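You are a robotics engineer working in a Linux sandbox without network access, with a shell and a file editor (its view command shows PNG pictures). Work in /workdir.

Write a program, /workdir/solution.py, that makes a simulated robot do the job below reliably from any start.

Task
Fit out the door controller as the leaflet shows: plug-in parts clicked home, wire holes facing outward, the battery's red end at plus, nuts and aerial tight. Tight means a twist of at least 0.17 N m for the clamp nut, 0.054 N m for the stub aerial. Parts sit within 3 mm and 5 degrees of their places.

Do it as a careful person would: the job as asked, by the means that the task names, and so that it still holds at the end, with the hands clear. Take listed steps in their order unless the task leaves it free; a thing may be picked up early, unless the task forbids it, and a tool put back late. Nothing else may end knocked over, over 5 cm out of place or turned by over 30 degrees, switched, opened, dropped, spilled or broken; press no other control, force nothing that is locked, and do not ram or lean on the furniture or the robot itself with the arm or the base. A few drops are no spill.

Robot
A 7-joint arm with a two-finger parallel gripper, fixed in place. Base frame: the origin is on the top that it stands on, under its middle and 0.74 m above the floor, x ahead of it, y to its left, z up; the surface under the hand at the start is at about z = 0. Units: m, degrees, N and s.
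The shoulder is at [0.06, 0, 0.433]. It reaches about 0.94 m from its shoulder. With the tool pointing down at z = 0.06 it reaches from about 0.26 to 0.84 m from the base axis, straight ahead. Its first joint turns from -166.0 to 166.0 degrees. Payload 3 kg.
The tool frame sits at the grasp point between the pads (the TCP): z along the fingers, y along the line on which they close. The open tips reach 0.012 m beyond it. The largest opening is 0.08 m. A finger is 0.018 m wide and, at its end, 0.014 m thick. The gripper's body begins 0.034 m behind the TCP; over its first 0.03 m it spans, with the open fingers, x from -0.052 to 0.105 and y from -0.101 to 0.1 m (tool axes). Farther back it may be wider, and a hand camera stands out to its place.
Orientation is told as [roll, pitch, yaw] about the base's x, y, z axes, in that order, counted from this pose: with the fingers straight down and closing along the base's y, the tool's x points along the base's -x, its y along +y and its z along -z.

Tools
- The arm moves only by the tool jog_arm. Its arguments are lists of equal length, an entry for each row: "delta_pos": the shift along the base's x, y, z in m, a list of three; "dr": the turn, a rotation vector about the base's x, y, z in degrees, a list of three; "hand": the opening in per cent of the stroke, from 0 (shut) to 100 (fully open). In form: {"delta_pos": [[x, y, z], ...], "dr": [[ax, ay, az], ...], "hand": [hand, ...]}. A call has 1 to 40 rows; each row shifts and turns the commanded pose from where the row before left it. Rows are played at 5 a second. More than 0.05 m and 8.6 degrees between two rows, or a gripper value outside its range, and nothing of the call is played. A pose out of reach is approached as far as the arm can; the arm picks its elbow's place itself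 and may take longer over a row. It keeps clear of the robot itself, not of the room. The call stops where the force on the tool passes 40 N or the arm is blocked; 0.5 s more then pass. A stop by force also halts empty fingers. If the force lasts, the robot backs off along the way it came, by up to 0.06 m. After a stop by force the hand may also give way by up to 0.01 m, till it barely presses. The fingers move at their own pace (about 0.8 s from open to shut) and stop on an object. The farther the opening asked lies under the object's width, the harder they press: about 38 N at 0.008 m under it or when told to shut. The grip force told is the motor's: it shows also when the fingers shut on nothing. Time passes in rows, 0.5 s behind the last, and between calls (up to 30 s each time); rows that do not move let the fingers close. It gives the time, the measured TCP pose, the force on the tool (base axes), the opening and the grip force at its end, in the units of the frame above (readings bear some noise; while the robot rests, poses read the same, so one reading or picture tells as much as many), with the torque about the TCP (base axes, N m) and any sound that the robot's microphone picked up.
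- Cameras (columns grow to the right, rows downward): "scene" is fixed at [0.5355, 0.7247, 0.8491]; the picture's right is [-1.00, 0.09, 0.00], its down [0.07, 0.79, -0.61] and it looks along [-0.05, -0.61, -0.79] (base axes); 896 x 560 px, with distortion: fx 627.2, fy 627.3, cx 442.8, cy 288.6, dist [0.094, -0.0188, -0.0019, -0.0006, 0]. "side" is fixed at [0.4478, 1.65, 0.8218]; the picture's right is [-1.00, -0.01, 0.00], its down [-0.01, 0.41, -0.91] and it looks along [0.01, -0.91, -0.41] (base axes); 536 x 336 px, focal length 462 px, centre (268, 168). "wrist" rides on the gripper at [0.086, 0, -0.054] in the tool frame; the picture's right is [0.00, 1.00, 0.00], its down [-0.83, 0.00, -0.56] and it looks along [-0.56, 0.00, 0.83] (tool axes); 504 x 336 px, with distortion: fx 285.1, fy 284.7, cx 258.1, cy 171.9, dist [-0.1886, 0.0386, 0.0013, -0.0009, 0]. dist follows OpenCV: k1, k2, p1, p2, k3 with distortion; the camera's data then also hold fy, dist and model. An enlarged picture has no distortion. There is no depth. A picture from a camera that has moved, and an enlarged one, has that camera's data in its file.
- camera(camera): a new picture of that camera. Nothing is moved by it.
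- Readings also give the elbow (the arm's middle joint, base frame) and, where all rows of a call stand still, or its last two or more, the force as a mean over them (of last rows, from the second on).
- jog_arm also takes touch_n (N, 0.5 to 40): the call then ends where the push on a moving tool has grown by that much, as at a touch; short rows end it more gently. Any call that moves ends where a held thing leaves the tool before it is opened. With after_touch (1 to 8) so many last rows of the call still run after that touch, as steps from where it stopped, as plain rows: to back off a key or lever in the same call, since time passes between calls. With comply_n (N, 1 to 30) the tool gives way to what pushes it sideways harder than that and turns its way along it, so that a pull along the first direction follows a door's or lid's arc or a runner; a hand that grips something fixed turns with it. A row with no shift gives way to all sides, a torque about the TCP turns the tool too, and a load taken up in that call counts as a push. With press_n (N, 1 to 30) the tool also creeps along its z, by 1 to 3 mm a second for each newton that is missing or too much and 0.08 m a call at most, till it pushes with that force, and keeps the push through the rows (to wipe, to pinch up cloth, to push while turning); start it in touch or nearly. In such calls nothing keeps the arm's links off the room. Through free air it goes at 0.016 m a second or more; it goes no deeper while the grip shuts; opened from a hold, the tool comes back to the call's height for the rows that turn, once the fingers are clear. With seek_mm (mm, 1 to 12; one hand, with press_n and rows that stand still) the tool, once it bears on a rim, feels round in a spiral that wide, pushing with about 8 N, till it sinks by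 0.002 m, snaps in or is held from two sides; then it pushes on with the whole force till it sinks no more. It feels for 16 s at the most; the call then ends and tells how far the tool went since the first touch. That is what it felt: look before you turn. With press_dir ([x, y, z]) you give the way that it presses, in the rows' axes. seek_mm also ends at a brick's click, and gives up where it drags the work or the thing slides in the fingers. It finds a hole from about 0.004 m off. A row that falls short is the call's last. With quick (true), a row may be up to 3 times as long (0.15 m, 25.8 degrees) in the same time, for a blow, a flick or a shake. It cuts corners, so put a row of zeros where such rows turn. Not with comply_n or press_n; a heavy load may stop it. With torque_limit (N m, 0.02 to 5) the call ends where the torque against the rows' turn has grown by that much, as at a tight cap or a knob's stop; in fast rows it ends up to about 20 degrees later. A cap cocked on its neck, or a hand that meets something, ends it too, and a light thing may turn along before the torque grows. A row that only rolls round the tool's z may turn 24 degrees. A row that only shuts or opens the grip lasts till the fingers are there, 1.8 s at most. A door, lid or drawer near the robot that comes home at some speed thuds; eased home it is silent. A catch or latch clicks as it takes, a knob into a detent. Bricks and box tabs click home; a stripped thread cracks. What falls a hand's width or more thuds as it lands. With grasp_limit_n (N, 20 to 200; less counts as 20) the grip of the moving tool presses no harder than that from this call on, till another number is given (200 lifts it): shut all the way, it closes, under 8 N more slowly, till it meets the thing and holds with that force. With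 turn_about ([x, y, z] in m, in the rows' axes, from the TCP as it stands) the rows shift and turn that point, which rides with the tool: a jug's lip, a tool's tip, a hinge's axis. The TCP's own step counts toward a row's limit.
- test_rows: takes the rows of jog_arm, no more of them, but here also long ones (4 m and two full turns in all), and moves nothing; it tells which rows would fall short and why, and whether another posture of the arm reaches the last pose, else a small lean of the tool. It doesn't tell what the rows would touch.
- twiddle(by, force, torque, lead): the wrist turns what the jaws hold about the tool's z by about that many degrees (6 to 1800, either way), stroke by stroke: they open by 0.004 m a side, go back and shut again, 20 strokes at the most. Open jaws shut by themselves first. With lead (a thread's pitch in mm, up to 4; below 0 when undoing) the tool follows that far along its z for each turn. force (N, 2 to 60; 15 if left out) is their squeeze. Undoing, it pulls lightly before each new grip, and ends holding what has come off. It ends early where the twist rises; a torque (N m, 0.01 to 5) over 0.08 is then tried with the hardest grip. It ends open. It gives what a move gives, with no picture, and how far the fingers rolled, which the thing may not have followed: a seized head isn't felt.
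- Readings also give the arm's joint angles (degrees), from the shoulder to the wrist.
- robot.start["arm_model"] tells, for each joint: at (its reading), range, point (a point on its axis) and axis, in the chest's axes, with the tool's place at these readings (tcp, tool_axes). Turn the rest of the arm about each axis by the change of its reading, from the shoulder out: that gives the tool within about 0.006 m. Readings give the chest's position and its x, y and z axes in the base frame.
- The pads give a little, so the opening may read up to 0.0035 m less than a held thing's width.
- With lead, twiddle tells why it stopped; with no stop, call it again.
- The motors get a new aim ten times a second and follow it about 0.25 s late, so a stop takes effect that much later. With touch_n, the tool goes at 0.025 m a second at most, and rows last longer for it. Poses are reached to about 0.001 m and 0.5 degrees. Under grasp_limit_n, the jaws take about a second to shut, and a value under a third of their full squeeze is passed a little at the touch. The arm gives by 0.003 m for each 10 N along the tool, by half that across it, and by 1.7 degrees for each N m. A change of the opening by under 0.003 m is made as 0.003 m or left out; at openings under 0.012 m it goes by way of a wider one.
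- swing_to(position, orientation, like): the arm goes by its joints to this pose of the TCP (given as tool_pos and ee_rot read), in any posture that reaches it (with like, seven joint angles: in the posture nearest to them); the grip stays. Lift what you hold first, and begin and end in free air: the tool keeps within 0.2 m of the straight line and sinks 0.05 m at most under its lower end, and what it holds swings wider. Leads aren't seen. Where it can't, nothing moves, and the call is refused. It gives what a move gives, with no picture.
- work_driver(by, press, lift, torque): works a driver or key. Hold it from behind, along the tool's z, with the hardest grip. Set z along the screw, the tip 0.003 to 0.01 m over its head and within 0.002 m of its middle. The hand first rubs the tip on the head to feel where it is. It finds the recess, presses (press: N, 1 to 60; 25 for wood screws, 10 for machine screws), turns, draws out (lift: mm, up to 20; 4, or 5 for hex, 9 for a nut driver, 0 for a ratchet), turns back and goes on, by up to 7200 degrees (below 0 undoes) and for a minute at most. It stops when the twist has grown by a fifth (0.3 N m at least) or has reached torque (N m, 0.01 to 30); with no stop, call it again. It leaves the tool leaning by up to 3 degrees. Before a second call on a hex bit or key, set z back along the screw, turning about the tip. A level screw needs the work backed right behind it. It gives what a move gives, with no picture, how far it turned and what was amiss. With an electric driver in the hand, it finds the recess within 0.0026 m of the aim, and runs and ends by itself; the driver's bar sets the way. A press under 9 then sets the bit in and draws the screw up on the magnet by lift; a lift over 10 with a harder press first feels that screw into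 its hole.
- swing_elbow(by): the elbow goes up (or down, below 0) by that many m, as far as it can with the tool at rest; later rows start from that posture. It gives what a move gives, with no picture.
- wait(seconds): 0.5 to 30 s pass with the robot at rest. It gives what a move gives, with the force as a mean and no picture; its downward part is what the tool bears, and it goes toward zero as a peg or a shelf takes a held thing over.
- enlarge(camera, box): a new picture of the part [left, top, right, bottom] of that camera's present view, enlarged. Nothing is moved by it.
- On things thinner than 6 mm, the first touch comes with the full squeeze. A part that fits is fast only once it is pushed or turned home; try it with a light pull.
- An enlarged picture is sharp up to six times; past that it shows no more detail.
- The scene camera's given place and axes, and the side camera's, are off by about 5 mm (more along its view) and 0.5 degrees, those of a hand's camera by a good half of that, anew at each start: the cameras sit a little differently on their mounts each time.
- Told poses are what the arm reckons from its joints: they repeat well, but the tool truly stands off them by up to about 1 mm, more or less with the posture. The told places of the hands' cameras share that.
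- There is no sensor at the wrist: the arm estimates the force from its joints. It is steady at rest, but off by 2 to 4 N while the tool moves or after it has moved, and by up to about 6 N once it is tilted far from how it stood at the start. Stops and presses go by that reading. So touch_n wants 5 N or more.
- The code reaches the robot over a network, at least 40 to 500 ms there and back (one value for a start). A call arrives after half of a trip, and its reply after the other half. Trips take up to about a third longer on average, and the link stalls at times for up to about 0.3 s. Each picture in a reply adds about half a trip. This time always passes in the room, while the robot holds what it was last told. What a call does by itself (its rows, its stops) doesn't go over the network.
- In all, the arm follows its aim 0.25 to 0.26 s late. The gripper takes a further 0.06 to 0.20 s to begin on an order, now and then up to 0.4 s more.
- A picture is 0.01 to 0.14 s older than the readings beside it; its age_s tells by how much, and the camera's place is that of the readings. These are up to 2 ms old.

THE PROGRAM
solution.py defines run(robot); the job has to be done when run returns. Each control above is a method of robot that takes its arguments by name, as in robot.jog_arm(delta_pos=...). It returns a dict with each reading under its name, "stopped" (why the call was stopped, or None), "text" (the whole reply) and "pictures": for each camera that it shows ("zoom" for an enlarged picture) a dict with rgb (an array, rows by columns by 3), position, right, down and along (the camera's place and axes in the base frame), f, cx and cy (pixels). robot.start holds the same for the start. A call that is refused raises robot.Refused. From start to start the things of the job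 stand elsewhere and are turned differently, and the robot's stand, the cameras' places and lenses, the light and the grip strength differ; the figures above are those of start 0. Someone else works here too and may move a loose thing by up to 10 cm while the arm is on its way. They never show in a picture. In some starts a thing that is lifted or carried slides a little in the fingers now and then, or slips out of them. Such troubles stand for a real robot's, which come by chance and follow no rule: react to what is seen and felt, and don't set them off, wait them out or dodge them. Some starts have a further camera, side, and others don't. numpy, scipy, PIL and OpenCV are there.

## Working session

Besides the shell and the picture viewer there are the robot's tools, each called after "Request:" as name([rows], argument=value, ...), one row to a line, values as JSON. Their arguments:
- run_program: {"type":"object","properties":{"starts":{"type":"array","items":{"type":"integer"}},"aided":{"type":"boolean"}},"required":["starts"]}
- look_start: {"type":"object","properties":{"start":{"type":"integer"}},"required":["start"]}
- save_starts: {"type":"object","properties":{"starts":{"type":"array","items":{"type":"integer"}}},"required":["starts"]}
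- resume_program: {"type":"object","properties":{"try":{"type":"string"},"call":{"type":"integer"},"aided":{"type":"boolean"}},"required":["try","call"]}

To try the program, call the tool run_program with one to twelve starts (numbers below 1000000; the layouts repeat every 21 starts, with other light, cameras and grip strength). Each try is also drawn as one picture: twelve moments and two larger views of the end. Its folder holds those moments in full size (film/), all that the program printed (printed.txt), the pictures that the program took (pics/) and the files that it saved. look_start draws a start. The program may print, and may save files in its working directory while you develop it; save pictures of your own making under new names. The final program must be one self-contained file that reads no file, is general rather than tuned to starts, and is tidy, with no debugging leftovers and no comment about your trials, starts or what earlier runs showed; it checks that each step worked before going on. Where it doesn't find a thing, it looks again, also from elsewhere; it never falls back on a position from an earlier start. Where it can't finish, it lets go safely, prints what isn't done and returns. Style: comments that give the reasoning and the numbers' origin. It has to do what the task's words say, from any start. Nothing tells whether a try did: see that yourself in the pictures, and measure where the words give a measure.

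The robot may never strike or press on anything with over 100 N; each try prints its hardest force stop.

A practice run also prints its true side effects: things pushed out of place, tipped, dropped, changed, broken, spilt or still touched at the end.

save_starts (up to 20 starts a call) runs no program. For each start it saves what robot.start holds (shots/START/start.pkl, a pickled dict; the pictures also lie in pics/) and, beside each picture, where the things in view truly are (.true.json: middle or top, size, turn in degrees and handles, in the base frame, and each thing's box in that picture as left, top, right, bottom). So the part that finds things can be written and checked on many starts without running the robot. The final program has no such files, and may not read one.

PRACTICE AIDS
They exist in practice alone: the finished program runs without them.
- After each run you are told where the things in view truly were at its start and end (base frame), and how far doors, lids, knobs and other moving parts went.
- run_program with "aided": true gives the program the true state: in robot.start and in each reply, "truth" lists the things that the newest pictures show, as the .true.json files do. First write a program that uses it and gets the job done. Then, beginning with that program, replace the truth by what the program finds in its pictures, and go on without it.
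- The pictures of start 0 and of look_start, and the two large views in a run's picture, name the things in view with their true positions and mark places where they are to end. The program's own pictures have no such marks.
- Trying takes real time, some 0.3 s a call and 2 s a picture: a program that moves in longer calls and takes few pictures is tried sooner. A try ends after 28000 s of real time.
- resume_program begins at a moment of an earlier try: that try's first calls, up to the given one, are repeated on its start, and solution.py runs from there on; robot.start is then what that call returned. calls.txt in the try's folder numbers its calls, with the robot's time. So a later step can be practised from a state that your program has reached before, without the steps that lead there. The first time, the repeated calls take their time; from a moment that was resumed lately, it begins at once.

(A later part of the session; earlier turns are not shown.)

```bash
cd /workdir; cat src/m_job.py
```

```text
# ---------------------------------------------------------------- handling the parts

def judge(kind, T, view, white, things):
    """A function that tells for poses near T the share of a part's edges that a view shows. Paint is no help in the hand's shade."""
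    sheet = Sheet(view, white, things, kind.shape, apply(T, kind.shape.middle))
    sheet.blur(0.4)
    return lambda U: sheet.shares(sheet.probes(U, things), U)[0]


class Hold:
    """A part between the pads, and its pose T in the tool's frame.

    One picture tells little about the distance from the camera, so T comes from where the part lay when it was
    taken. Later pictures are only compared with the first one, to see whether it has slid since.
    """

    def __init__(self, bench, part, squarely):
        arm = self.arm = bench.arm
        self.bench, self.part, self.kind, self.width, self.seen = bench, part, part.kind, arm.opening, None
        # Whether the part may be fast in its seat, and so must not be lifted.
        self.fast = part.screwed > OFF
        shape, lay = self.kind.shape, inv(arm.T) @ part.T
        # Shutting has turned the part's faces to the pads and centred it between them.
        across = pose(R=upright(Y))
        self.T = inv(across) @ righted(self.kind, across @ lay)
        self.T[1, 3] -= apply(self.T, shape.middle)[1]
        arm.load = np.vstack([apply(T, np.vstack([shape.corners[::3], shape.skin[0][::5]])) for T in (lay, self.T)])
        if squarely:
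            view = self.photo()
            self.T = self.fit(view, self.T, (0.3, 0.3, 0.3, 0.7, 0.7, 0.7), (1, 0.8, 0.6, 0.4, 0.3, 0.3))
            self.seen = self.fit(view, self.T, (1, 0.3, 1, 1, 2, 1), (0.6, 0.4, 0.3, 0.25, 0.2, 0.2))

    @property
    def grasp(self):
        return inv(self.T)

    @property
    def things(self):
        return self.bench.fixed() + self.bench.others([self.part])

    def photo(self):
        return self.arm.photo(apply(self.arm.T @ self.T, self.kind.shape.middle), self.kind.shape.radius + 0.008)

    def fit(self, view, T, doubt=(2, 0.3, 2, 1, 6, 1), sigmas=(1.5, 1.2, 1, 0.8, 0.6, 0.4, 0.3, 0.25, 0.2, 0.2)):
        """doubt is in mm and degrees, in the tool's axes: the pads fix the part across the jaws, along them it can slide and turn."""
        tool = self.arm.T
        axes = np.kron(np.eye(2), tool[:3, :3])
        prior = axes @ np.diag((np.array(doubt) * np.repeat([MM, np.pi / 180], 3)) ** -2.0) @ axes.T
        return inv(tool) @ refine(self.kind.shape, tool @ T, [view], sigmas, (tool @ T, prior), self.things)[0]

    def check(self):
        """Looks whether the part has slid between the pads, and follows it. Tells whether its pose is known."""
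        if self.seen is None:
            return False
        view, tool = self.photo(), self.arm.T
        share = judge(self.kind, tool @ self.seen, view, self.bench.white, self.things)
        edges = share(tool @ self.seen)
        # A part that sits still shows 0.6 of its edges or more. It slides the way of gravity, or turns between the pads.
        down = unit(-tool[2, :3] * [1, 0, 1])
        starts = itertools.product((0, 3, 6), (0, -12, 12)) if edges < 0.6 else [(0, 0)]
        tries = [self.fit(view, pose(down * slid * MM, turn(Y, angle)) @ self.seen) for slid, angle in starts]
        better = [share(tool @ T) for T in tries]
        # Other light alone moves the fit by up to 1 mm, from one edge of a bevel to the other, but gains little by it.
        if max(better) > edges + 0.12:
            seen, edges = tries[np.argmax(better)], max(better)
            self.T, self.seen = seen @ inv(self.seen) @ self.T, seen
        return edges >= 0.3


class Job:
    """The leaflet's steps, each made of looking, taking, turning the part over where needed, and fitting it."""

    # Places to try where a part misses its seat (mm): along the camera's view, which is the least sure, and across it.
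    PECKS = ((0, 0), (1.5, 0), (-1.5, 0), (0, 1.3), (0, -1.3), (3, 0), (-3, 0))
    # Within this height of its home, a plug-in part is past its socket's bevelled rim.
    MOUTH = 0.005
    # The least twist that the task counts as tight (N m), and the thread's pitch (mm).
    THREADS = {NUT: (0.17, 1.0), AERIAL: (0.054, 0.7)}

    def __init__(self, arm):
        self.arm, self.bench, self.hold = arm, Bench(arm), None
        # The opening that the jaws last shut from, and so can go back to.
        self.loose = STROKE

    def transit(self):
        return self.bench.transit([self.hold.part] if self.hold else [])

    def hover(self, T):
        """Goes to a place straight above the TCP pose T, in a posture from which the arm can sink to it."""
        arm, room = self.arm, self.transit()
        height = max(0.03, arm.headroom(room, T))
        if not any(arm.travel(room, shifted(T, Z * height), q) for q in self.bench.room().approach(T, height, arm.q)):
            raise Trouble('no way for the arm')

    def come_down(self, T, force=8):
        """Sideways till the hand is over T, then down to it. Gives the height that is left."""
        over = shifted(T, Z * (self.arm.aim[2, 3] - T[2, 3]))
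        if self.arm.slide(over, 0.04):
            raise Trouble(f'stopped: {self.arm.stopped}')
        return self.arm.sink(T, force)

    def look_again(self, part, views, wary):
        """Checks with one more picture that the part lies as it did, and refines its pose."""
        bench, kind = self.bench, part.kind
        things = bench.fixed() + bench.others([part])
        views.append(self.arm.photo(part.middle, kind.shape.radius + 0.01))
        prior = np.diag(np.r_[2 * MM, 2 * MM, 0.4 * MM, np.radians([0.8, 0.8, 3])] ** -2.0)
        T = refine(kind.shape, part.T, views, (1.5, 1.2, 1, 0.8, 0.6, 0.5, 0.4, 0.3, 0.3), (part.T, prior), things)[0]
        # A low camera may have a neighbour in its way.
        in_sight = len(kind.shape.visible(T, views[-1], things)) > 0.5 * len(kind.shape.visible(T, views[-1]))
        # A part in its place shows half of its edges or more, the dark and thin card a third.
        if in_sight and judge(kind, T, views[-1], bench.white, things)(T) < (0.4 if wary and kind is not CARD else 0.22):
            part.lose(part.middle)
            raise Trouble('the part is not where it was')
        nest = bench.nest(part) if kind is CARD else None
        if nest is not None:
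            # Seen edge on, the card shows its place along its length and its height to 2 mm; its nest shows them to 0.5 mm.
            nest = bench.as_seen(nest, BOARD, views, bench.others())
            T = shifted(T, nest[:3, :3] @ (-apply(inv(nest), T[:3, 3]) * [1, 0, 1]))
        part.T = T

    def centre(self, part, move):
        """Shuts the jaws on a nut crosswise, if there is room. Once taken it is then on the tool's axis, and turns without wobbling."""
        arm, hand, room = self.arm, self.arm.aim, self.bench.room([part])
        for sense in (1, -1):
            turns = np.outer(sense * np.arange(0, 91, 10), np.eye(7)[6])
            sweep = hand @ np.array([pose(R=R) for R in spin(2, turns[:, 6])])
            if (arm.joints.low[6] + 8 < arm.q[6] + 90 * sense < arm.joints.high[6] - 8 and room.arm_gap(arm.q + turns).min() > 0.008
                    and np.isfinite(crowding(room, sweep, move.width, move.opening)).all()):
                if not arm.slide(sweep[-1], touch_n=10):
                    arm.jaws(move.width - 0.003)
                    arm.jaws(move.opening)
                arm.slide(hand)
                part.T = shifted(part.T, (hand[:3, 3] - part.middle) * [1, 1, 0])
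                return

    def take(self, part, move, wary):
        """Shuts the jaws on the part. Unless wary, a poor likeness in the last pictures is enough."""
        arm, kind, views = self.arm, part.kind, []
        arm.jaws(move.opening)
        self.hover(move.hand)
        # From here on the part is described in the same way as the move does.
        part.T = planned = move.hand @ inv(move.grasp)
        self.look_again(part, views, wary)
        change = level(part.T @ inv(planned))[:3, :3]
        shift = (part.middle - apply(planned, kind.shape.middle)) * [1, 1, 0]
        left = self.come_down(pose(move.hand[:3, 3] + shift, change @ move.hand[:3, :3]), 7)
        if arm.stopped:
            arm.slide(shifted(arm.aim, Z * 0.5 * MM))
        if left > 0.003:
            part.lose(part.middle)
            raise Trouble('the fingers met something above the part')
        self.look_again(part, views, wary)
        if kind is NUT and move.seats and not part.screwed and part.T[2, 2] > 0.998:
            self.centre(part, move)
        self.loose = move.opening
        arm.jaws(0)
        # The pads' give makes the opening read up to 3.5 mm less than the part is wide.
        least, most = (move.width, move.width + 0.002) if move.goal is not None else (kind.shape.size.min(), move.opening - 0.002)
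        if not max(least - 0.004, 0.002) < arm.opening < most:
            part.lose(part.middle)
            raise Trouble('the jaws missed the part')
        self.hold = Hold(self.bench, part, move.goal is not None)
        part.lose(part.middle)

    def let_go(self, slack):
        """Opens the jaws a little, and rises clear."""
        arm, hold = self.arm, self.hold
        arm.load, self.hold = np.zeros((0, 3)), None
        hold.part.lose(apply(arm.T @ hold.T, hold.kind.shape.middle))
        if hold.part.fitted:
            hold.part.T = self.bench.board @ hold.part.seat
        arm.jaws(max(spread(hold.width + MM, slack), arm.asked))
        arm.rise(self.bench.room([hold.part], hold.part.last[2] + hold.kind.shape.size.max() / 2 - 0.015), 0.02)

    def parking(self):
        """A TCP pose that sets the part on open ground about as it is held, and the ground's height."""
        arm, room = self.arm, self.bench.room()
        lean = np.degrees(np.arcsin(arm.T[2, 0]))
        points = np.vstack([fingers(arm.opening, FINGER.corners) + MM * Z, arm.load])
        hands, grounds, costs = [], [], []
        for (rank, spot), share, yaw in itertools.product(enumerate(self.bench.open_spots(room, arm.T[:3, 3])), (1, 0.6, 0.3, 0), range(0, 360, 30)):
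            R = spin(2, yaw) @ spin(1, lean * share) @ DOWN
            hands.append(pose(spot - Z * (points @ R[2]).min(), R))
            grounds.append(spot[2])
            costs.append(0.1 * rank + abs(lean) * (1 - share) / 30)
        hands = np.array(hands)
        costs += crowding(room, hands, arm.opening, spread(arm.opening, TAKING)) + room.reach(hands, arm.q)[1]
        return hands[costs.argmin()], grounds[costs.argmin()]

    def put(self, move=None):
        """Lays the part on open ground, as the move has it or else just as it is held, and looks how it has settled."""
        arm, hold = self.arm, self.hold
        shape = hold.kind.shape
        arm.rise(self.transit(), 0.02)
        T, ground = (move.goal @ move.grasp, apply(move.goal, shape.corners)[:, 2].min()) if move else self.parking()
        self.hover(T)
        doubt = 0.008
        if move and hold.check():
            # If the part has turned between the pads, the hand makes up for as much of that as the table lets it.
            room, hand = self.bench.room(), T
            error = np.degrees(difference(move.goal, hand @ hold.T)[3:] @ hand[:3, 1])
            for R in [turn(hand[:3, 1], error * share) for share in (1, 0.6, 0.3, 0)] + [upright(-hand[:3, 2])]:
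                T = grounded(shape, pose(hand[:3, 3], R @ hand[:3, :3]) @ hold.T, ground) @ hold.grasp
                if np.isfinite(crowding(room, shifted(T, Z * MM)[None], hold.width, spread(hold.width, TAKING))[0]):
                    break
            doubt = 0.003
        left = self.come_down(shifted(T, Z * doubt), 6) + doubt
        if not arm.stopped:
            left = arm.sink(shifted(T, -Z * doubt), 5, 0.008) - doubt
        if left > doubt + 0.003:
            self.bench.avoid(apply(arm.T @ hold.T, shape.middle))
            raise Trouble('something is in the way of the part')
        arm.slide(shifted(arm.aim, Z * 0.4 * MM))
        self.let_go(TAKING)
        self.bench.study(hold.part, hold.part.last, 0.015)

    def line_up(self, seat):
        """Brings the part close over its seat, and measures both from there. Gives the seat as seen."""
        arm, bench, hold = self.arm, self.bench, self.hold
        arm.rise(self.transit(), 0.02)
        self.hover(seat @ hold.grasp)
        self.check_hold(seat)
        if self.come_down(shifted(seat @ hold.grasp, Z * (hold.part.entry + 0.008))) > 0.003:
            raise Trouble('something is in the way of the part')
        self.check_hold(seat)
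        views = [arm.photo(seat[:3, 3], radius) for radius in (0.03, 0.07)]
        return bench.as_seen(seat, CHASSIS, views, bench.others() + [(hold.kind.shape, arm.T @ hold.T)])

    def check_hold(self, seat):
        """Makes sure that the part, as it is held now, can still go into its seat."""
        hold, room = self.hold, self.bench.room()
        known = hold.check()
        T = shifted(seat @ hold.grasp, Z * 0.002)[None]
        free = np.isfinite(crowding(room, T, hold.width, spread(hold.width, LEAVING - MM)) + room.reach(T)[1])[0]
        on_axis = hold.T[2, 2] < -np.cos(np.radians(3)) and np.hypot(*hold.grasp[:2, 3]) < 1.5 * MM
        if not (known and free and (on_axis or hold.kind.fixing != 'screw')):
            raise Trouble('the part has slid too far between the pads')

    def push_home(self, T, firmly):
        """Pushes the part down till the hand is at T. Tells whether it is home, or a nut or the aerial on its thread."""
        arm, part = self.arm, self.hold.part
        if part.kind.fixing == 'screw':
            # On its thread's tip a part stands 4 mm lower than on the stud's top.
            return arm.push(T, 6) < part.entry - 0.0027
        if part.kind.fixing == 'lay':
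            left = arm.push(T, 10)
            return left < 0.002 or left < part.entry - 0.002 and arm.push(T, 20) < 0.002
        arm.clicked = False
        for force in (14, 24, 34, 45):
            clicked, left = arm.clicked, arm.push(T, force)
            # The click can come 2 mm before the end, and then one more push follows it.
            if clicked or arm.clicked and left < 0.8 * MM:
                break
            # Only a part that has found the socket's mouth gets the full force; on the rim that would turn it between the pads.
            if not arm.clicked and (left > part.entry + 0.002 or force > 20 and left > self.MOUTH and not firmly):
                break
        return arm.clicked

    def enter(self, seat, firmly):
        """Gets the part home or onto its thread, trying round about where it misses. Gives the seat as felt."""
        arm, hold = self.arm, self.hold
        for along, across in self.PECKS:
            side = unit((seat @ hold.grasp)[:3, 1] * [1, 1, 0])
            tried = shifted(seat, (along * np.cross(Z, side) + across * side) * MM)
            home = tried @ hold.grasp
            arm.slide(shifted(home, Z * max(arm.aim[2, 3] - home[2, 3], hold.part.entry + 0.002)), touch_n=10)
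            if self.push_home(home, firmly and not along and not across):
                return tried
            jammed = hold.kind.fixing == 'click' and arm.T[2, 3] - home[2, 3] < self.MOUTH
            out = max(home[2, 3] + hold.part.entry, arm.T[2, 3]) + 0.003
            # Anywhere else the card would fall flat, so it is left standing in its slot to be taken afresh.
            if jammed and hold.kind is CARD or not arm.lift(out - arm.aim[2, 3]):
                self.let_go(LEAVING)
                raise Trouble('the part is stuck')
            if jammed:
                raise Trouble('the part has given way between the pads')
            self.check_hold(seat)
        raise Trouble('the part does not go in')

    def due(self, part):
        """How far to screw a part on for now.

        A nut that bears on one end of the clamp tips it over the battery's edge, off the other stud's thread or hard
        against the other nut. So the two are done up by turns, neither more than one step ahead.
        """
        return min([TIGHT] + [other.screwed + 1 for other in self.bench.parts if other.kind is part.kind and other is not part])

    def screw(self, seat):
        """Turns the part down its thread as far as is due."""
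        arm, hold, due = self.arm, self.hold, self.due(self.hold.part)
        least, pitch = self.THREADS[hold.kind]
        home = seat[:3, 3] + Z * hold.grasp[2, 3]
        left, arm.load, arm.asked = arm.T[2, 3] - home[2], np.zeros((0, 3)), spread(hold.width, 0.012)
        hold.part.screwed = LOOSE
        # The hand wanders as it works, so it is set true after every two turns. Loose is about two turns short of the end.
        for _ in range(round(left / 0.002) - 1 if due == LOOSE else 6):
            # Once the fingers have rolled past the thread's end, they slip: then they grip harder, and less twist has to do.
            slipping = left < -1.5 * pitch * MM
            torque = least * (0.47 if due < TIGHT else 1.25 if slipping else 1.55)
            reply = arm.robot.twiddle(by=720, force=40 if slipping and due == TIGHT else 20, torque=torque, lead=pitch)
            arm.read(reply)
            if arm.opening < 0.002:
                hold.part.screwed = OFF
                raise Slipped('the part fell off its thread')
            left -= pitch * MM * reply.get('fingers rolled', 0) / 360
            arm.slide(pose(home + Z * max(left, 0), upright(-arm.T[:3, 2]) @ arm.T[:3, :3]), touch_n=10)
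            if due > LOOSE and 'rose to the torque' in reply['text'] or due == SNUG and slipping:
                hold.part.screwed = due
                break
            if reply.get('fingers rolled', 0) < 90:
                break

    def seat(self, seat, standing_in, firmly):
        """Fits the held part, which may stand in its seat already."""
        arm, hold = self.arm, self.hold
        part, screws = hold.part, hold.kind.fixing == 'screw'
        above = (arm.T @ hold.T - seat)[2, 3]
        # One that was right down before the push has had its click already.
        if standing_in and (screws or self.push_home(shifted(arm.aim, -Z * above), True) or above < MM):
            seat = shifted(seat, (arm.T @ hold.T - seat)[:3, 3] * [1, 1, 0])
        else:
            seat = self.enter(self.line_up(seat), firmly)
        hold.fast, part.fitted = True, part.kind.fixing == 'click'
        if screws:
            self.screw(seat)
        self.let_go(LEAVING)

    def choose(self, part, shunned, stops):
        """The next move for a part; where it cannot be got at, one that takes a neighbour out of the way."""
        bench = self.bench
        room, room_with, seat = bench.room([part]), bench.room(), bench.board @ part.seat
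        setting = part, room, room_with, seat, stages_for(part.kind, room, bench.board, bench.open_spots(room, seat[:3, 3])), shunned
        move = plan(*setting, stops) or stops < 3 and plan(*setting, 3)
        if not move or reluctance(move.hand[None], shunned)[0] > 1:
            move = snatch(part, room, room_with, shunned) or move
        if move:
            return part, move
        loose = [other for other in bench.parts if other.T is not None and not (other.fitted or other.screwed or other is part)]
        for other in sorted(loose, key=lambda other: np.linalg.norm(other.middle - part.middle))[:3]:
            move = np.linalg.norm(other.middle - part.middle) < 0.13 and snatch(other, bench.room([other]), room_with, shunned)
            if move:
                return other, move
        part.lose(part.middle)
        raise Trouble('there is no way to take the part')

    def recover(self, trouble):
        """Gets the hand free and empty after trouble: what it holds is laid down, never let fall."""
        arm = self.arm
        for attempt in range(4):
            try:
                if self.hold and isinstance(trouble, Slipped):
                    self.hold.part.lose(arm.T[:3, 3])
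                    arm.load, self.hold = np.zeros((0, 3)), None
                    self.loose = 0
                if self.hold is None:
                    if arm.asked == 0:
                        arm.jaws(self.loose)
                    arm.rise(self.transit(), 0.02)
                elif self.hold.fast:
                    self.let_go(LEAVING)
                elif attempt < 2 and 'held back' not in str(trouble):
                    self.put()
                else:
                    arm.sink(shifted(arm.aim, -Z * arm.aim[2, 3]), 6)
                    arm.slide(shifted(arm.aim, Z * 0.5 * MM))
                    self.let_go(LEAVING)
                return
            except (Trouble, arm.robot.Refused) as more:
                trouble = more

    def fit(self, part):
        """Brings one part to its seat, whatever happens to it on the way."""
        bench, shunned, stops, failures = self.bench, [], 3, 0
        for _ in range(16):
            try:
                if part.fitted or part.T is None and not bench.find_again(part):
                    return
                beside, above, angle = bench.off_seat(part)
                standing_in = beside < 0.0025 and above < part.entry - MM and angle < 7
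                part.screwed = part.screwed if standing_in else OFF
                if standing_in and abs(above) < 0.002 and (part.screwed == TIGHT or part.kind.fixing == 'lay' and angle < 3):
                    part.T, part.fitted = bench.board @ part.seat, True
                    return
                if TIGHT > part.screwed >= self.due(part) and above < 0.004:
                    return
                taken, move = self.choose(part, shunned, stops)
                # The hand's pose counts as one to shun until the step at it has worked.
                shunned.append(move.hand)
                self.take(taken, move, not failures)
                if move.goal is None:
                    self.put()
                    shunned, stops = [], 3
                    continue
                shunned[-1] = move.goal @ move.grasp
                if move.seats:
                    self.seat(move.goal, standing_in, failures > 0)
                else:
                    self.put(move)
                    stops = max(stops - 1, 0)
                shunned.pop()
            except (Trouble, self.arm.robot.Refused) as trouble:
                print(f'{part.kind.name}: {trouble}')
                self.recover(trouble)
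                stops, failures = 3, failures + 1

    def work(self):
        """Goes through the leaflet's steps; what would not go in its turn gets a second chance at the end."""
        parts = self.bench.parts
        self.bench.take_stock()
        # The clamp goes onto the battery, and the nuts onto the clamp.
        needs = {CLAMP: BATTERY, NUT: CLAMP}
        # Each nut has two turns before the aerial's: one to get it on, one to tighten it.
        for part in 2 * (parts[:-1] + parts[-3:]):
            if not part.fitted and all(other.fitted for other in parts if other.kind is needs.get(part.kind)):
                self.fit(part)
        self.arm.rise(self.transit(), 0.2 - self.arm.T[2, 3])


def run(robot):
    job = None
    try:
        job = Job(Arm(robot))
        job.work()
    except Exception as trouble:
        # Whatever ends the job, the hand must not be left holding a part.
        print(f'Stopped: {trouble!r}')
        if job:
            job.recover(trouble)
    missing = [part.kind.name for part in job.bench.parts if not part.fitted] if job else [kind.name for kind, *_ in STEPS]
    print('Not done: ' + ', '.join(missing) if missing else 'All parts are fitted.')
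```

```bash
cd /workdir; cat src/i_table.py src/j_bench.py
```

```text
# ---------------------------------------------------------------- the table from above

CELL = 3 * MM
# The cells of the plan in the board's frame, at about half the height of a part that lies on the table.
CELLS = np.stack([*np.meshgrid(np.arange(-220, 220) * CELL, np.arange(-160, 140) * CELL), np.full((300, 440), 0.012)], -1)


def disc(diameter):
    return cv2.getStructuringElement(cv2.MORPH_ELLIPSE, (int(diameter / CELL) | 1,) * 2)


def sight(view, grid, room):
    """How well a view shows each cell: best from straight above, not at all behind the fingers or something tall."""
    coarse = room.in_sight(view.eye, grid[2::4, 2::4]).astype(np.uint8)
    free = cv2.resize(cv2.erode(coarse, None), grid.shape[1::-1], interpolation=cv2.INTER_NEAREST)
    return (unit(view.eye - grid)[..., 2] ** 4 * free * sample(view, uncovered(view), grid) * view.shows(grid, 4)).astype(np.float32)


def table_and_clutter(views, white, board, room):
    """The cells of the table top, and the height of loose cloth and other big coloured things on each cell."""
    grid = apply(board, CELLS * [1, 1, 0])
    weight, mat, plain = np.full(grid.shape[:2], 1e-9), 0, 0
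    for view in views:
        share = sight(view, grid, room)
        shade = shades(sample(view, cv2.GaussianBlur(view.rgb, (0, 0), 1.5), grid) / white)
        green = (misfit(shade, 'mat') < 2.5) & (shade[..., 2] > 0.06)
        weight, mat, plain = weight + share, mat + share * green, plain + share * (green | (np.hypot(shade[..., 1], shade[..., 2]) < 0.16))
    mat = cv2.morphologyEx((mat > 0.5 * weight).astype(np.uint8), cv2.MORPH_OPEN, disc(0.03))
    table = cv2.fillConvexPoly(np.zeros_like(mat), cv2.convexHull(cv2.findNonZero(mat)), 1)
    # No part is wide enough to hold a disc of 45 mm; the circuit board is green but known.
    coloured = (plain < 0.15 * weight) & (weight > 1e-6) & (room.height(grid, 8) < 0.015)
    heap = cv2.morphologyEx(cv2.morphologyEx(coloured.astype(np.uint8), cv2.MORPH_CLOSE, disc(0.01)), cv2.MORPH_OPEN, disc(0.045))
    # A heap of cloth is taken to rise twice as fast as it runs in from its rim, to 0.16 m at most.
    return cv2.erode(table, disc(0.02)) > 0, np.minimum(2 * CELL * cv2.distanceTransform(heap, cv2.DIST_L2, 5), 0.16)


def strange_edges(view, things):
    """An image that marks the edges which none of the known things explains."""
    scale = view.f / view.eye[2] * MM
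    known = 1 - uncovered(view)
    for shape, T in things:
        if shape is BOARD:
            # The second piece is the label, whose print is no news.
            cv2.fillConvexPoly(known, outline(view, apply(T, shape.pieces[1].corners)), 1, shift=4)
            for piece in shape.pieces:
                for a, b in view.project(apply(T, piece.edges)).clip(-9000, 9000).astype(int).tolist():
                    cv2.line(known, a, b, 1)
        else:
            cv2.fillConvexPoly(known, outline(view, apply(T, shape.corners)), 1, shift=4)
    u, v = view.edges[0].round().astype(int).T
    image = np.zeros(known.shape, np.float32)
    image[v, u] = view.edges[2] * scale * (cv2.dilate(known, np.ones((2 * int(2.5 * scale) + 1,) * 2, np.uint8))[v, u] == 0)
    return cv2.GaussianBlur(image, (0, 0), 1.5 * scale)


class Glance:
    """What a view shows on the cells of the plan, set against the things that never move."""

    def __init__(self, view, white, board, things, room):
        grid = apply(board, CELLS)
        grid[..., 2] = np.maximum(grid[..., 2], np.minimum(room.height(grid), 0.03))
        share = sight(view, grid, room)
        self.view, self.cells = view, np.nonzero(share)
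        self.pixels = tuple(view.project(grid[self.cells]).round().astype(np.int16).T[::-1])
        shade, ground = backdrop(view, white, things, 2.5 * MM * view.f / view.eye[2])
        self.share, self.shade, self.ground = share[self.cells], shade[self.pixels], ground[self.pixels]
        # The folds of coloured cloth are edges too, but of no part.
        self.edges = strange_edges(view, things)[self.pixels] * (np.abs(self.shade[:, 1]) < 0.16)


def trace(kind, glances, others, likely):
    """A plan of how much each cell looks like a part of this kind, leaving out the other parts that are known.

    likely weighs the cells by whether a part can lie there at all.
    """
    total, weight = np.zeros(CELLS.shape[:2]), np.full(CELLS.shape[:2], 0.02)
    for glance in glances:
        view = glance.view
        covered = np.zeros(view.rgb.shape[:2], np.uint8)
        for shape, T in others:
            cv2.fillConvexPoly(covered, outline(view, apply(T, shape.middle + (shape.corners - shape.middle) * (1 + 0.009 / shape.size))), 1, shift=4)
        # Grey, white and black parts hardly stand out from the board and its shadows, so their edges have to count too.
        found = np.maximum(likeness(glance.shade, glance.ground, kind.paint), 0) + 4 * kind.pale * glance.edges
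        total[glance.cells] += glance.share * found * (1 - covered[glance.pixels])
        weight[glance.cells] += glance.share
    # A spot of the part's size counts, a wide patch such as a cloth does not.
    size, mean = 0.4 * kind.shape.radius / CELL, likely * total / weight
    return cv2.GaussianBlur(mean, (0, 0), size) - cv2.GaussianBlur(mean, (0, 0), 2.5 * size)


def find_leaflet(views, board):
    """The leaflet stands behind the board, facing it; its outline in the views tells just where."""
    flat = np.diag(np.array([0.03, 0.03, 1e-4, 1e-3, 1e-3, 0.07]) ** -2.0)
    fits = []
    for x in (-0.04, 0, 0.04):
        guess = board @ pose((x, 0.19, 0))
        T = refine(LEAFLET, guess, views, (12, 12, 9, 9, 6, 6, 4, 4, 3, 3, 2, 2), (guess, flat))[0]
        fits.append((sum(agreement(LEAFLET, T, view, 2.0)[1] for view in views), x, T))
    return max(fits)[2]


# ---------------------------------------------------------------- knowing where everything is

# How far a nut or the aerial has been screwed on.
OFF, LOOSE, SNUG, TIGHT = range(4)


class Part:
    """One part of the job: its seat in the board's frame, and its pose T if that is known, else the place to look first."""

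    def __init__(self, kind, seat, entry):
        self.kind, self.seat, self.entry = kind, pose(np.array(seat) * MM), entry * MM
        self.T, self.last, self.screwed, self.fitted = None, None, OFF, False

    def lose(self, point):
        self.T, self.last = None, point

    @property
    def middle(self):
        return apply(self.T, self.kind.shape.middle)


class Bench:
    """Finds the board, trues the camera on the chassis, and keeps track of the parts."""

    # Free moves keep 20 mm over this height, and so pass over any small part, wherever it may have been moved to.
    LID = 0.028

    def __init__(self, arm):
        self.arm, self.parts = arm, [Part(*step) for step in STEPS]
        self.board, wide = find_board(arm)
        self.leaflet, self.white = find_leaflet(wide, self.board), whiteness(wide, self.board)
        self.bare = Room(arm.joints, self.board[:3, 3], self.fixed())
        self.table, self.heap = table_and_clutter(wide, self.white, self.board, self.bare)
        views = self.survey(self.bare.with_things((), 0.16))
        self.map_clutter(wide + views)
        self.true_up()
        for view in wide + views:
            view.T = view.told @ arm.correction
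        self.leaflet, self.white = find_leaflet(wide + views, self.board), whiteness(views, self.board)
        self.bare = Room(arm.joints, self.board[:3, 3], self.fixed())
        self.map_clutter(wide + views)
        self.glances = self.glance(views)

    def fixed(self):
        return [(BOARD, self.board), (CHASSIS, self.board), (LEAFLET, self.leaflet), (PEDESTAL, pose())]

    def others(self, but=()):
        return [(part.kind.shape, part.T) for part in self.parts if part.T is not None and part not in but]

    def room(self, but=(), lid=0.0):
        return self.cluttered.with_things(self.others(but), lid)

    def transit(self, but=()):
        """The room for free moves; while a tall part is missing, it may stand anywhere."""
        tall = [BOARD_TOP * MM + part.kind.shape.size[2] for part in self.parts if part.T is None and part not in but]
        return self.room(but, max([self.LID] + tall))

    def on_plan(self, plan, points):
        """The values of a plan at points of the table."""
        cell = ((apply(inv(self.board), points) - CELLS[0, 0])[..., :2] / CELL).round().astype(int)
        return plan[cell[..., 1].clip(0, plan.shape[0] - 1), cell[..., 0].clip(0, plan.shape[1] - 1)]

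    def map_clutter(self, views):
        self.table, self.heap = table_and_clutter(views, self.white, self.board, self.bare)
        heap = self.on_plan(self.heap * ndimage.binary_dilation(self.table, disc(0.06)), self.bare.spots(2))
        self.cluttered = self.bare.with_things(())
        self.cluttered.heights[:] = np.maximum(self.bare.heights, np.kron(heap / Room.UNIT, np.ones((2, 2))))

    def glance(self, views):
        return [Glance(view, self.white, self.board, self.fixed(), self.bare) for view in views]

    def survey(self, room, shift=0.0):
        """Pictures of the table, taken until the part of it round the board has been seen about twice."""
        grid = apply(self.board, CELLS)
        wanted = (np.abs(CELLS[..., 0]) < 0.52) & (np.abs(CELLS[..., 1] + 0.02) < 0.27) & (self.heap == 0) & (self.bare.height(grid, 8) < 0.016)
        need, views = 1.0 * wanted, []
        for _ in range(9):
            pull = cv2.GaussianBlur(need, (0, 0), 0.07 / CELL) * wanted
            if pull.max() < 0.06:
                break
            target = grid.reshape(-1, 3)[pull.argmax()] + shift * self.board[:3, 0]
            if self.arm.look_at(room, target, 0.4, steepest=20) or self.arm.look_at(room, target, 0.4):
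                views += self.arm.quarters()
                need = np.maximum(need - np.minimum(np.max([sight(view, grid, self.bare) for view in views[-4:]], 0), 0.7), 0)
            need *= 1 - 0.6 * (np.linalg.norm(grid - target, axis=-1) < 0.1)
        return views

    def true_up(self):
        """Looks at the chassis from all round, which gives its pose and the camera's to some tenths of a mm."""
        arm, room, stations = self.arm, self.transit(), []
        middle = apply(self.board, [-0.02, 0, 0.02])

        def note():
            stations.append((arm.q, [arm.photo(apply(self.board, [x, 0, 0.02]), 0.06) for x in (-0.085, 0.01, 0.095)]))

        for _ in range(7):
            earlier = [Z] + [views[0].eye - middle for _, views in stations[-4:]]
            if (arm.look_at(room, middle, 0.24, earlier, 30, rolls=[views[0].T[:3, 0] for _, views in stations[-1:]])
                    or arm.look_at(room, middle, 0.24, earlier[-1:], 18)):
                note()
        # While only the last joint turns, the arm's own error stays the same, and the camera circles the tool's true axis.
        found, cost = room.reach(pose(middle + Z * 0.11) @ np.array([pose(R=spin(2, yaw) @ DOWN) for yaw in range(0, 360, 15)]))
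        circles = np.where(np.arange(7) < 6, found[np.isfinite(cost), None], np.array([[-165], [-45], [75]]))
        for q in circles[(cost[np.isfinite(cost)] + (room.arm_gap(circles) < 0.01).sum(1)).argmin()] if len(circles) else ():
            if arm.travel(room, arm.joints.chain(q)[0], q):
                note()
        if len(stations) < 3:
            raise Trouble('the chassis cannot be seen from enough sides')
        self.board, arm.correction = calibrate(self.board, stations, arm.correction, arm.joints)

    def as_seen(self, T, shape, views, blockers):
        """A pose on the board or the chassis, moved to where views from the arm's present posture show that shape."""
        # What the arm reckons of its pose is off by up to 1 mm, differently in each posture.
        prior = self.board, belief(0.7, 0.15, 0.15)
        return refine(shape, self.board, views, (1.2, 1, 0.8, 0.6, 0.4, 0.3, 0.3, 0.25), prior, blockers)[0] @ inv(self.board) @ T

    def nest(self, part):
        """The pose of the nest that the part stands in, or None."""
        nests = [self.board @ pose(np.array([x, y, BOARD_TOP]) * MM) for kind, x, y, *_ in NESTS if kind is part.kind]
        return next((T for T in nests if apart(T, part.T)[0] < 0.004 and turned_apart(part.kind, T, part.T) < 12), None)

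    def levels(self, point):
        """The heights on which a part near a point may rest."""
        near = self.bare.height(point + np.array(list(itertools.product(np.arange(-20, 21, 4), np.arange(-20, 21, 4), [0]))) * MM)
        low, high = near.min(), min(near.max(), 0.028)
        return np.linspace(low, high, int(np.ceil(max(high - low, 0) / 0.005)) + 1)

    def study(self, part, point, reach, rivals=(), seat=None):
        """Looks at a place from two to four sides. Tells whether the part is there, and then notes how it lies.

        rivals are other kinds of part that might be taken for it. With a seat, it is looked for standing in that.
        """
        arm, kind, room, views = self.arm, part.kind, self.transit([part]), []
        things, part.T = self.fixed() + self.others([part]), None
        # The part itself may be standing on end.
        room.lid = max(room.lid, point[2] + kind.shape.size.max() / 2 - 0.02)

        def guesses(sort):
            if seat is None:
                return lying_near(sort, point, self.levels(point), reach)
            return [seat], np.outer(np.arange(0, part.entry, 1.5 * MM), Z)

        # Pale paint looks much like the board.
        least_paint = -0.15 if kind.pale or kind is CARD else 0.25
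        for count in (2, 3, 4):
            while len(views) < count:
                earlier = [view.eye - point for view in views]
                if not (arm.look_at(room, point, 0.22, earlier, 40) or arm.look_at(room, point, 0.25, earlier, 12)):
                    break
                views.append(arm.photo(point, 1.3 * kind.shape.radius + reach))
            if not views:
                return False
            T, score, lead, (edges, paint) = interpret(kind, views, self.white, things, *guesses(kind))
            # A part shows half or more of its edges. Glare or a mirrored colour can spoil its paint, which more edges make up for.
            margin = edges - 0.42 + min((paint - least_paint) / 3 - 0.02, 0)
            if margin > 0.08 and lead > 20 * len(views) or len(views) < count or margin < -0.12:
                break
            point = apply(T, kind.shape.middle)
        if margin > 0 and all(interpret(rival, views, self.white, things, *guesses(rival))[1] < score for rival in rivals):
            part.T = T
        return part.T is not None

    def off_seat(self, part):
        """How far a part is beside its seat and above it (m), and turned from it (degrees)."""
        seat = self.board @ part.seat
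        offset = part.middle - apply(seat, part.kind.shape.middle)
        angle = np.degrees(np.arccos(min(part.T[2, 2], 1))) if part.kind.same is ALL_ROUND else turned_apart(part.kind, part.T, seat)
        return np.hypot(*offset[:2]), offset[2], angle

    def likely(self):
        """Where a part can lie. Past the table's rim the floor shows, and rims of cloth look like many things."""
        possible = ndimage.binary_erosion(self.table, disc(0.04)) & (self.heap < 0.04) & (self.bare.height(apply(self.board, CELLS)) < 0.09)
        return possible * np.where(ndimage.binary_dilation(self.heap > 0, disc(0.03)), 0.5, 1)

    def search(self, part, glances, tries):
        """Studies the places in the glances that look most like the part."""
        grid = apply(self.board, CELLS)
        plan = trace(part.kind, glances, self.others([part]), self.likely())
        # A nest hides the outline of a pale part that stands in it, so there any sign counts double.
        for kind, x, y, *_ in NESTS:
            plan *= 1 + (kind is part.kind) * (np.hypot(CELLS[..., 0] - x * MM, CELLS[..., 1] - y * MM) < 0.01)
        alike = {RED_FUSE, PURPLE_FUSE} if part.kind in (RED_FUSE, PURPLE_FUSE) else {GREY_PLUG, RADIO, CLAMP} if part.kind.pale else set()
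        rivals = alike & {other.kind for other in self.parts if not other.fitted} - {part.kind}
        for _ in range(tries):
            if plan.max() < 0.03:
                break
            point = grid.reshape(-1, 3)[plan.argmax()]
            point = np.r_[point[:2], self.levels(point).mean() + part.kind.shape.size.min() / 2]
            if self.study(part, point, 0.015 if part.kind is not AERIAL else 0.027, rivals):
                return True
            plan *= np.linalg.norm((grid - point)[..., :2], axis=-1) > 0.012 + 0.4 * part.kind.shape.radius
        return False

    def take_stock(self):
        """Finds the parts, the gaudy and the big ones first: each one found makes the others easier to tell."""
        order = [BLUE_PLUG, GREEN_PLUG, PURPLE_FUSE, RELAY, ORANGE_PLUG, BATTERY, RED_FUSE, NUT, CARD, CLAMP, RADIO, AERIAL, GREY_PLUG]
        for tries in (2, 5):
            for part in sorted(self.parts, key=lambda part: order.index(part.kind)):
                if part.T is None:
                    self.search(part, self.glances, tries)

    def find_again(self, part):
        """Finds a part: in its seat if it was last near that, then round its last place, then anywhere on the table."""
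        arm, seat = self.arm, self.board @ part.seat
        middle = apply(seat, part.kind.shape.middle)
        if part.last is not None:
            if np.linalg.norm((part.last - middle)[:2]) < 0.04 and self.study(part, middle, 0.008, seat=seat):
                return True
            point = np.r_[part.last[:2], 0.02]
            arm.jaws(STROKE)
            if arm.look_at(self.transit(), point, 0.36, steepest=20) or arm.look_at(self.transit(), point, 0.36):
                if self.search(part, self.glance(arm.quarters()), 3):
                    return True
        return any(self.search(part, self.glance(self.survey(self.transit(), shift)), 6) for shift in (0.0, 0.06))

    def avoid(self, point):
        """Keeps away from a place where the hand met something that is not known."""
        self.cluttered.stamp(box(0, 0, 30, 30, 0, point[2] / MM, 'dark'), pose(point * [1, 1, 0]))

    def open_spots(self, room, near, count=3):
        """Level, bare places with much room round them, in easy reach and not far from a point."""
        spots = room.spots(5)
        z = spots[..., 2].astype(np.float32)
        level = ndimage.maximum_filter(z, 13) - ndimage.minimum_filter(z, 13) < MM
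        room_round = np.minimum(ndimage.distance_transform_edt(z < 0.02) * 0.005, 0.12)
        out = np.linalg.norm(spots[..., :2] - self.arm.joints.shoulder[:2], axis=-1)
        score = room_round - 0.6 * np.maximum(np.abs(out - 0.48) - 0.07, 0) - 0.06 * np.linalg.norm(spots - near, axis=-1)
        score[~(level & (z < 0.009) & self.on_plan(ndimage.binary_erosion(self.table, disc(0.14)), spots))] = -9
        chosen = []
        for _ in range(count):
            chosen.append(spots.reshape(-1, 3)[score.argmax()])
            score[np.linalg.norm(spots - chosen[-1], axis=-1) < 0.09] = -9
        return chosen
```

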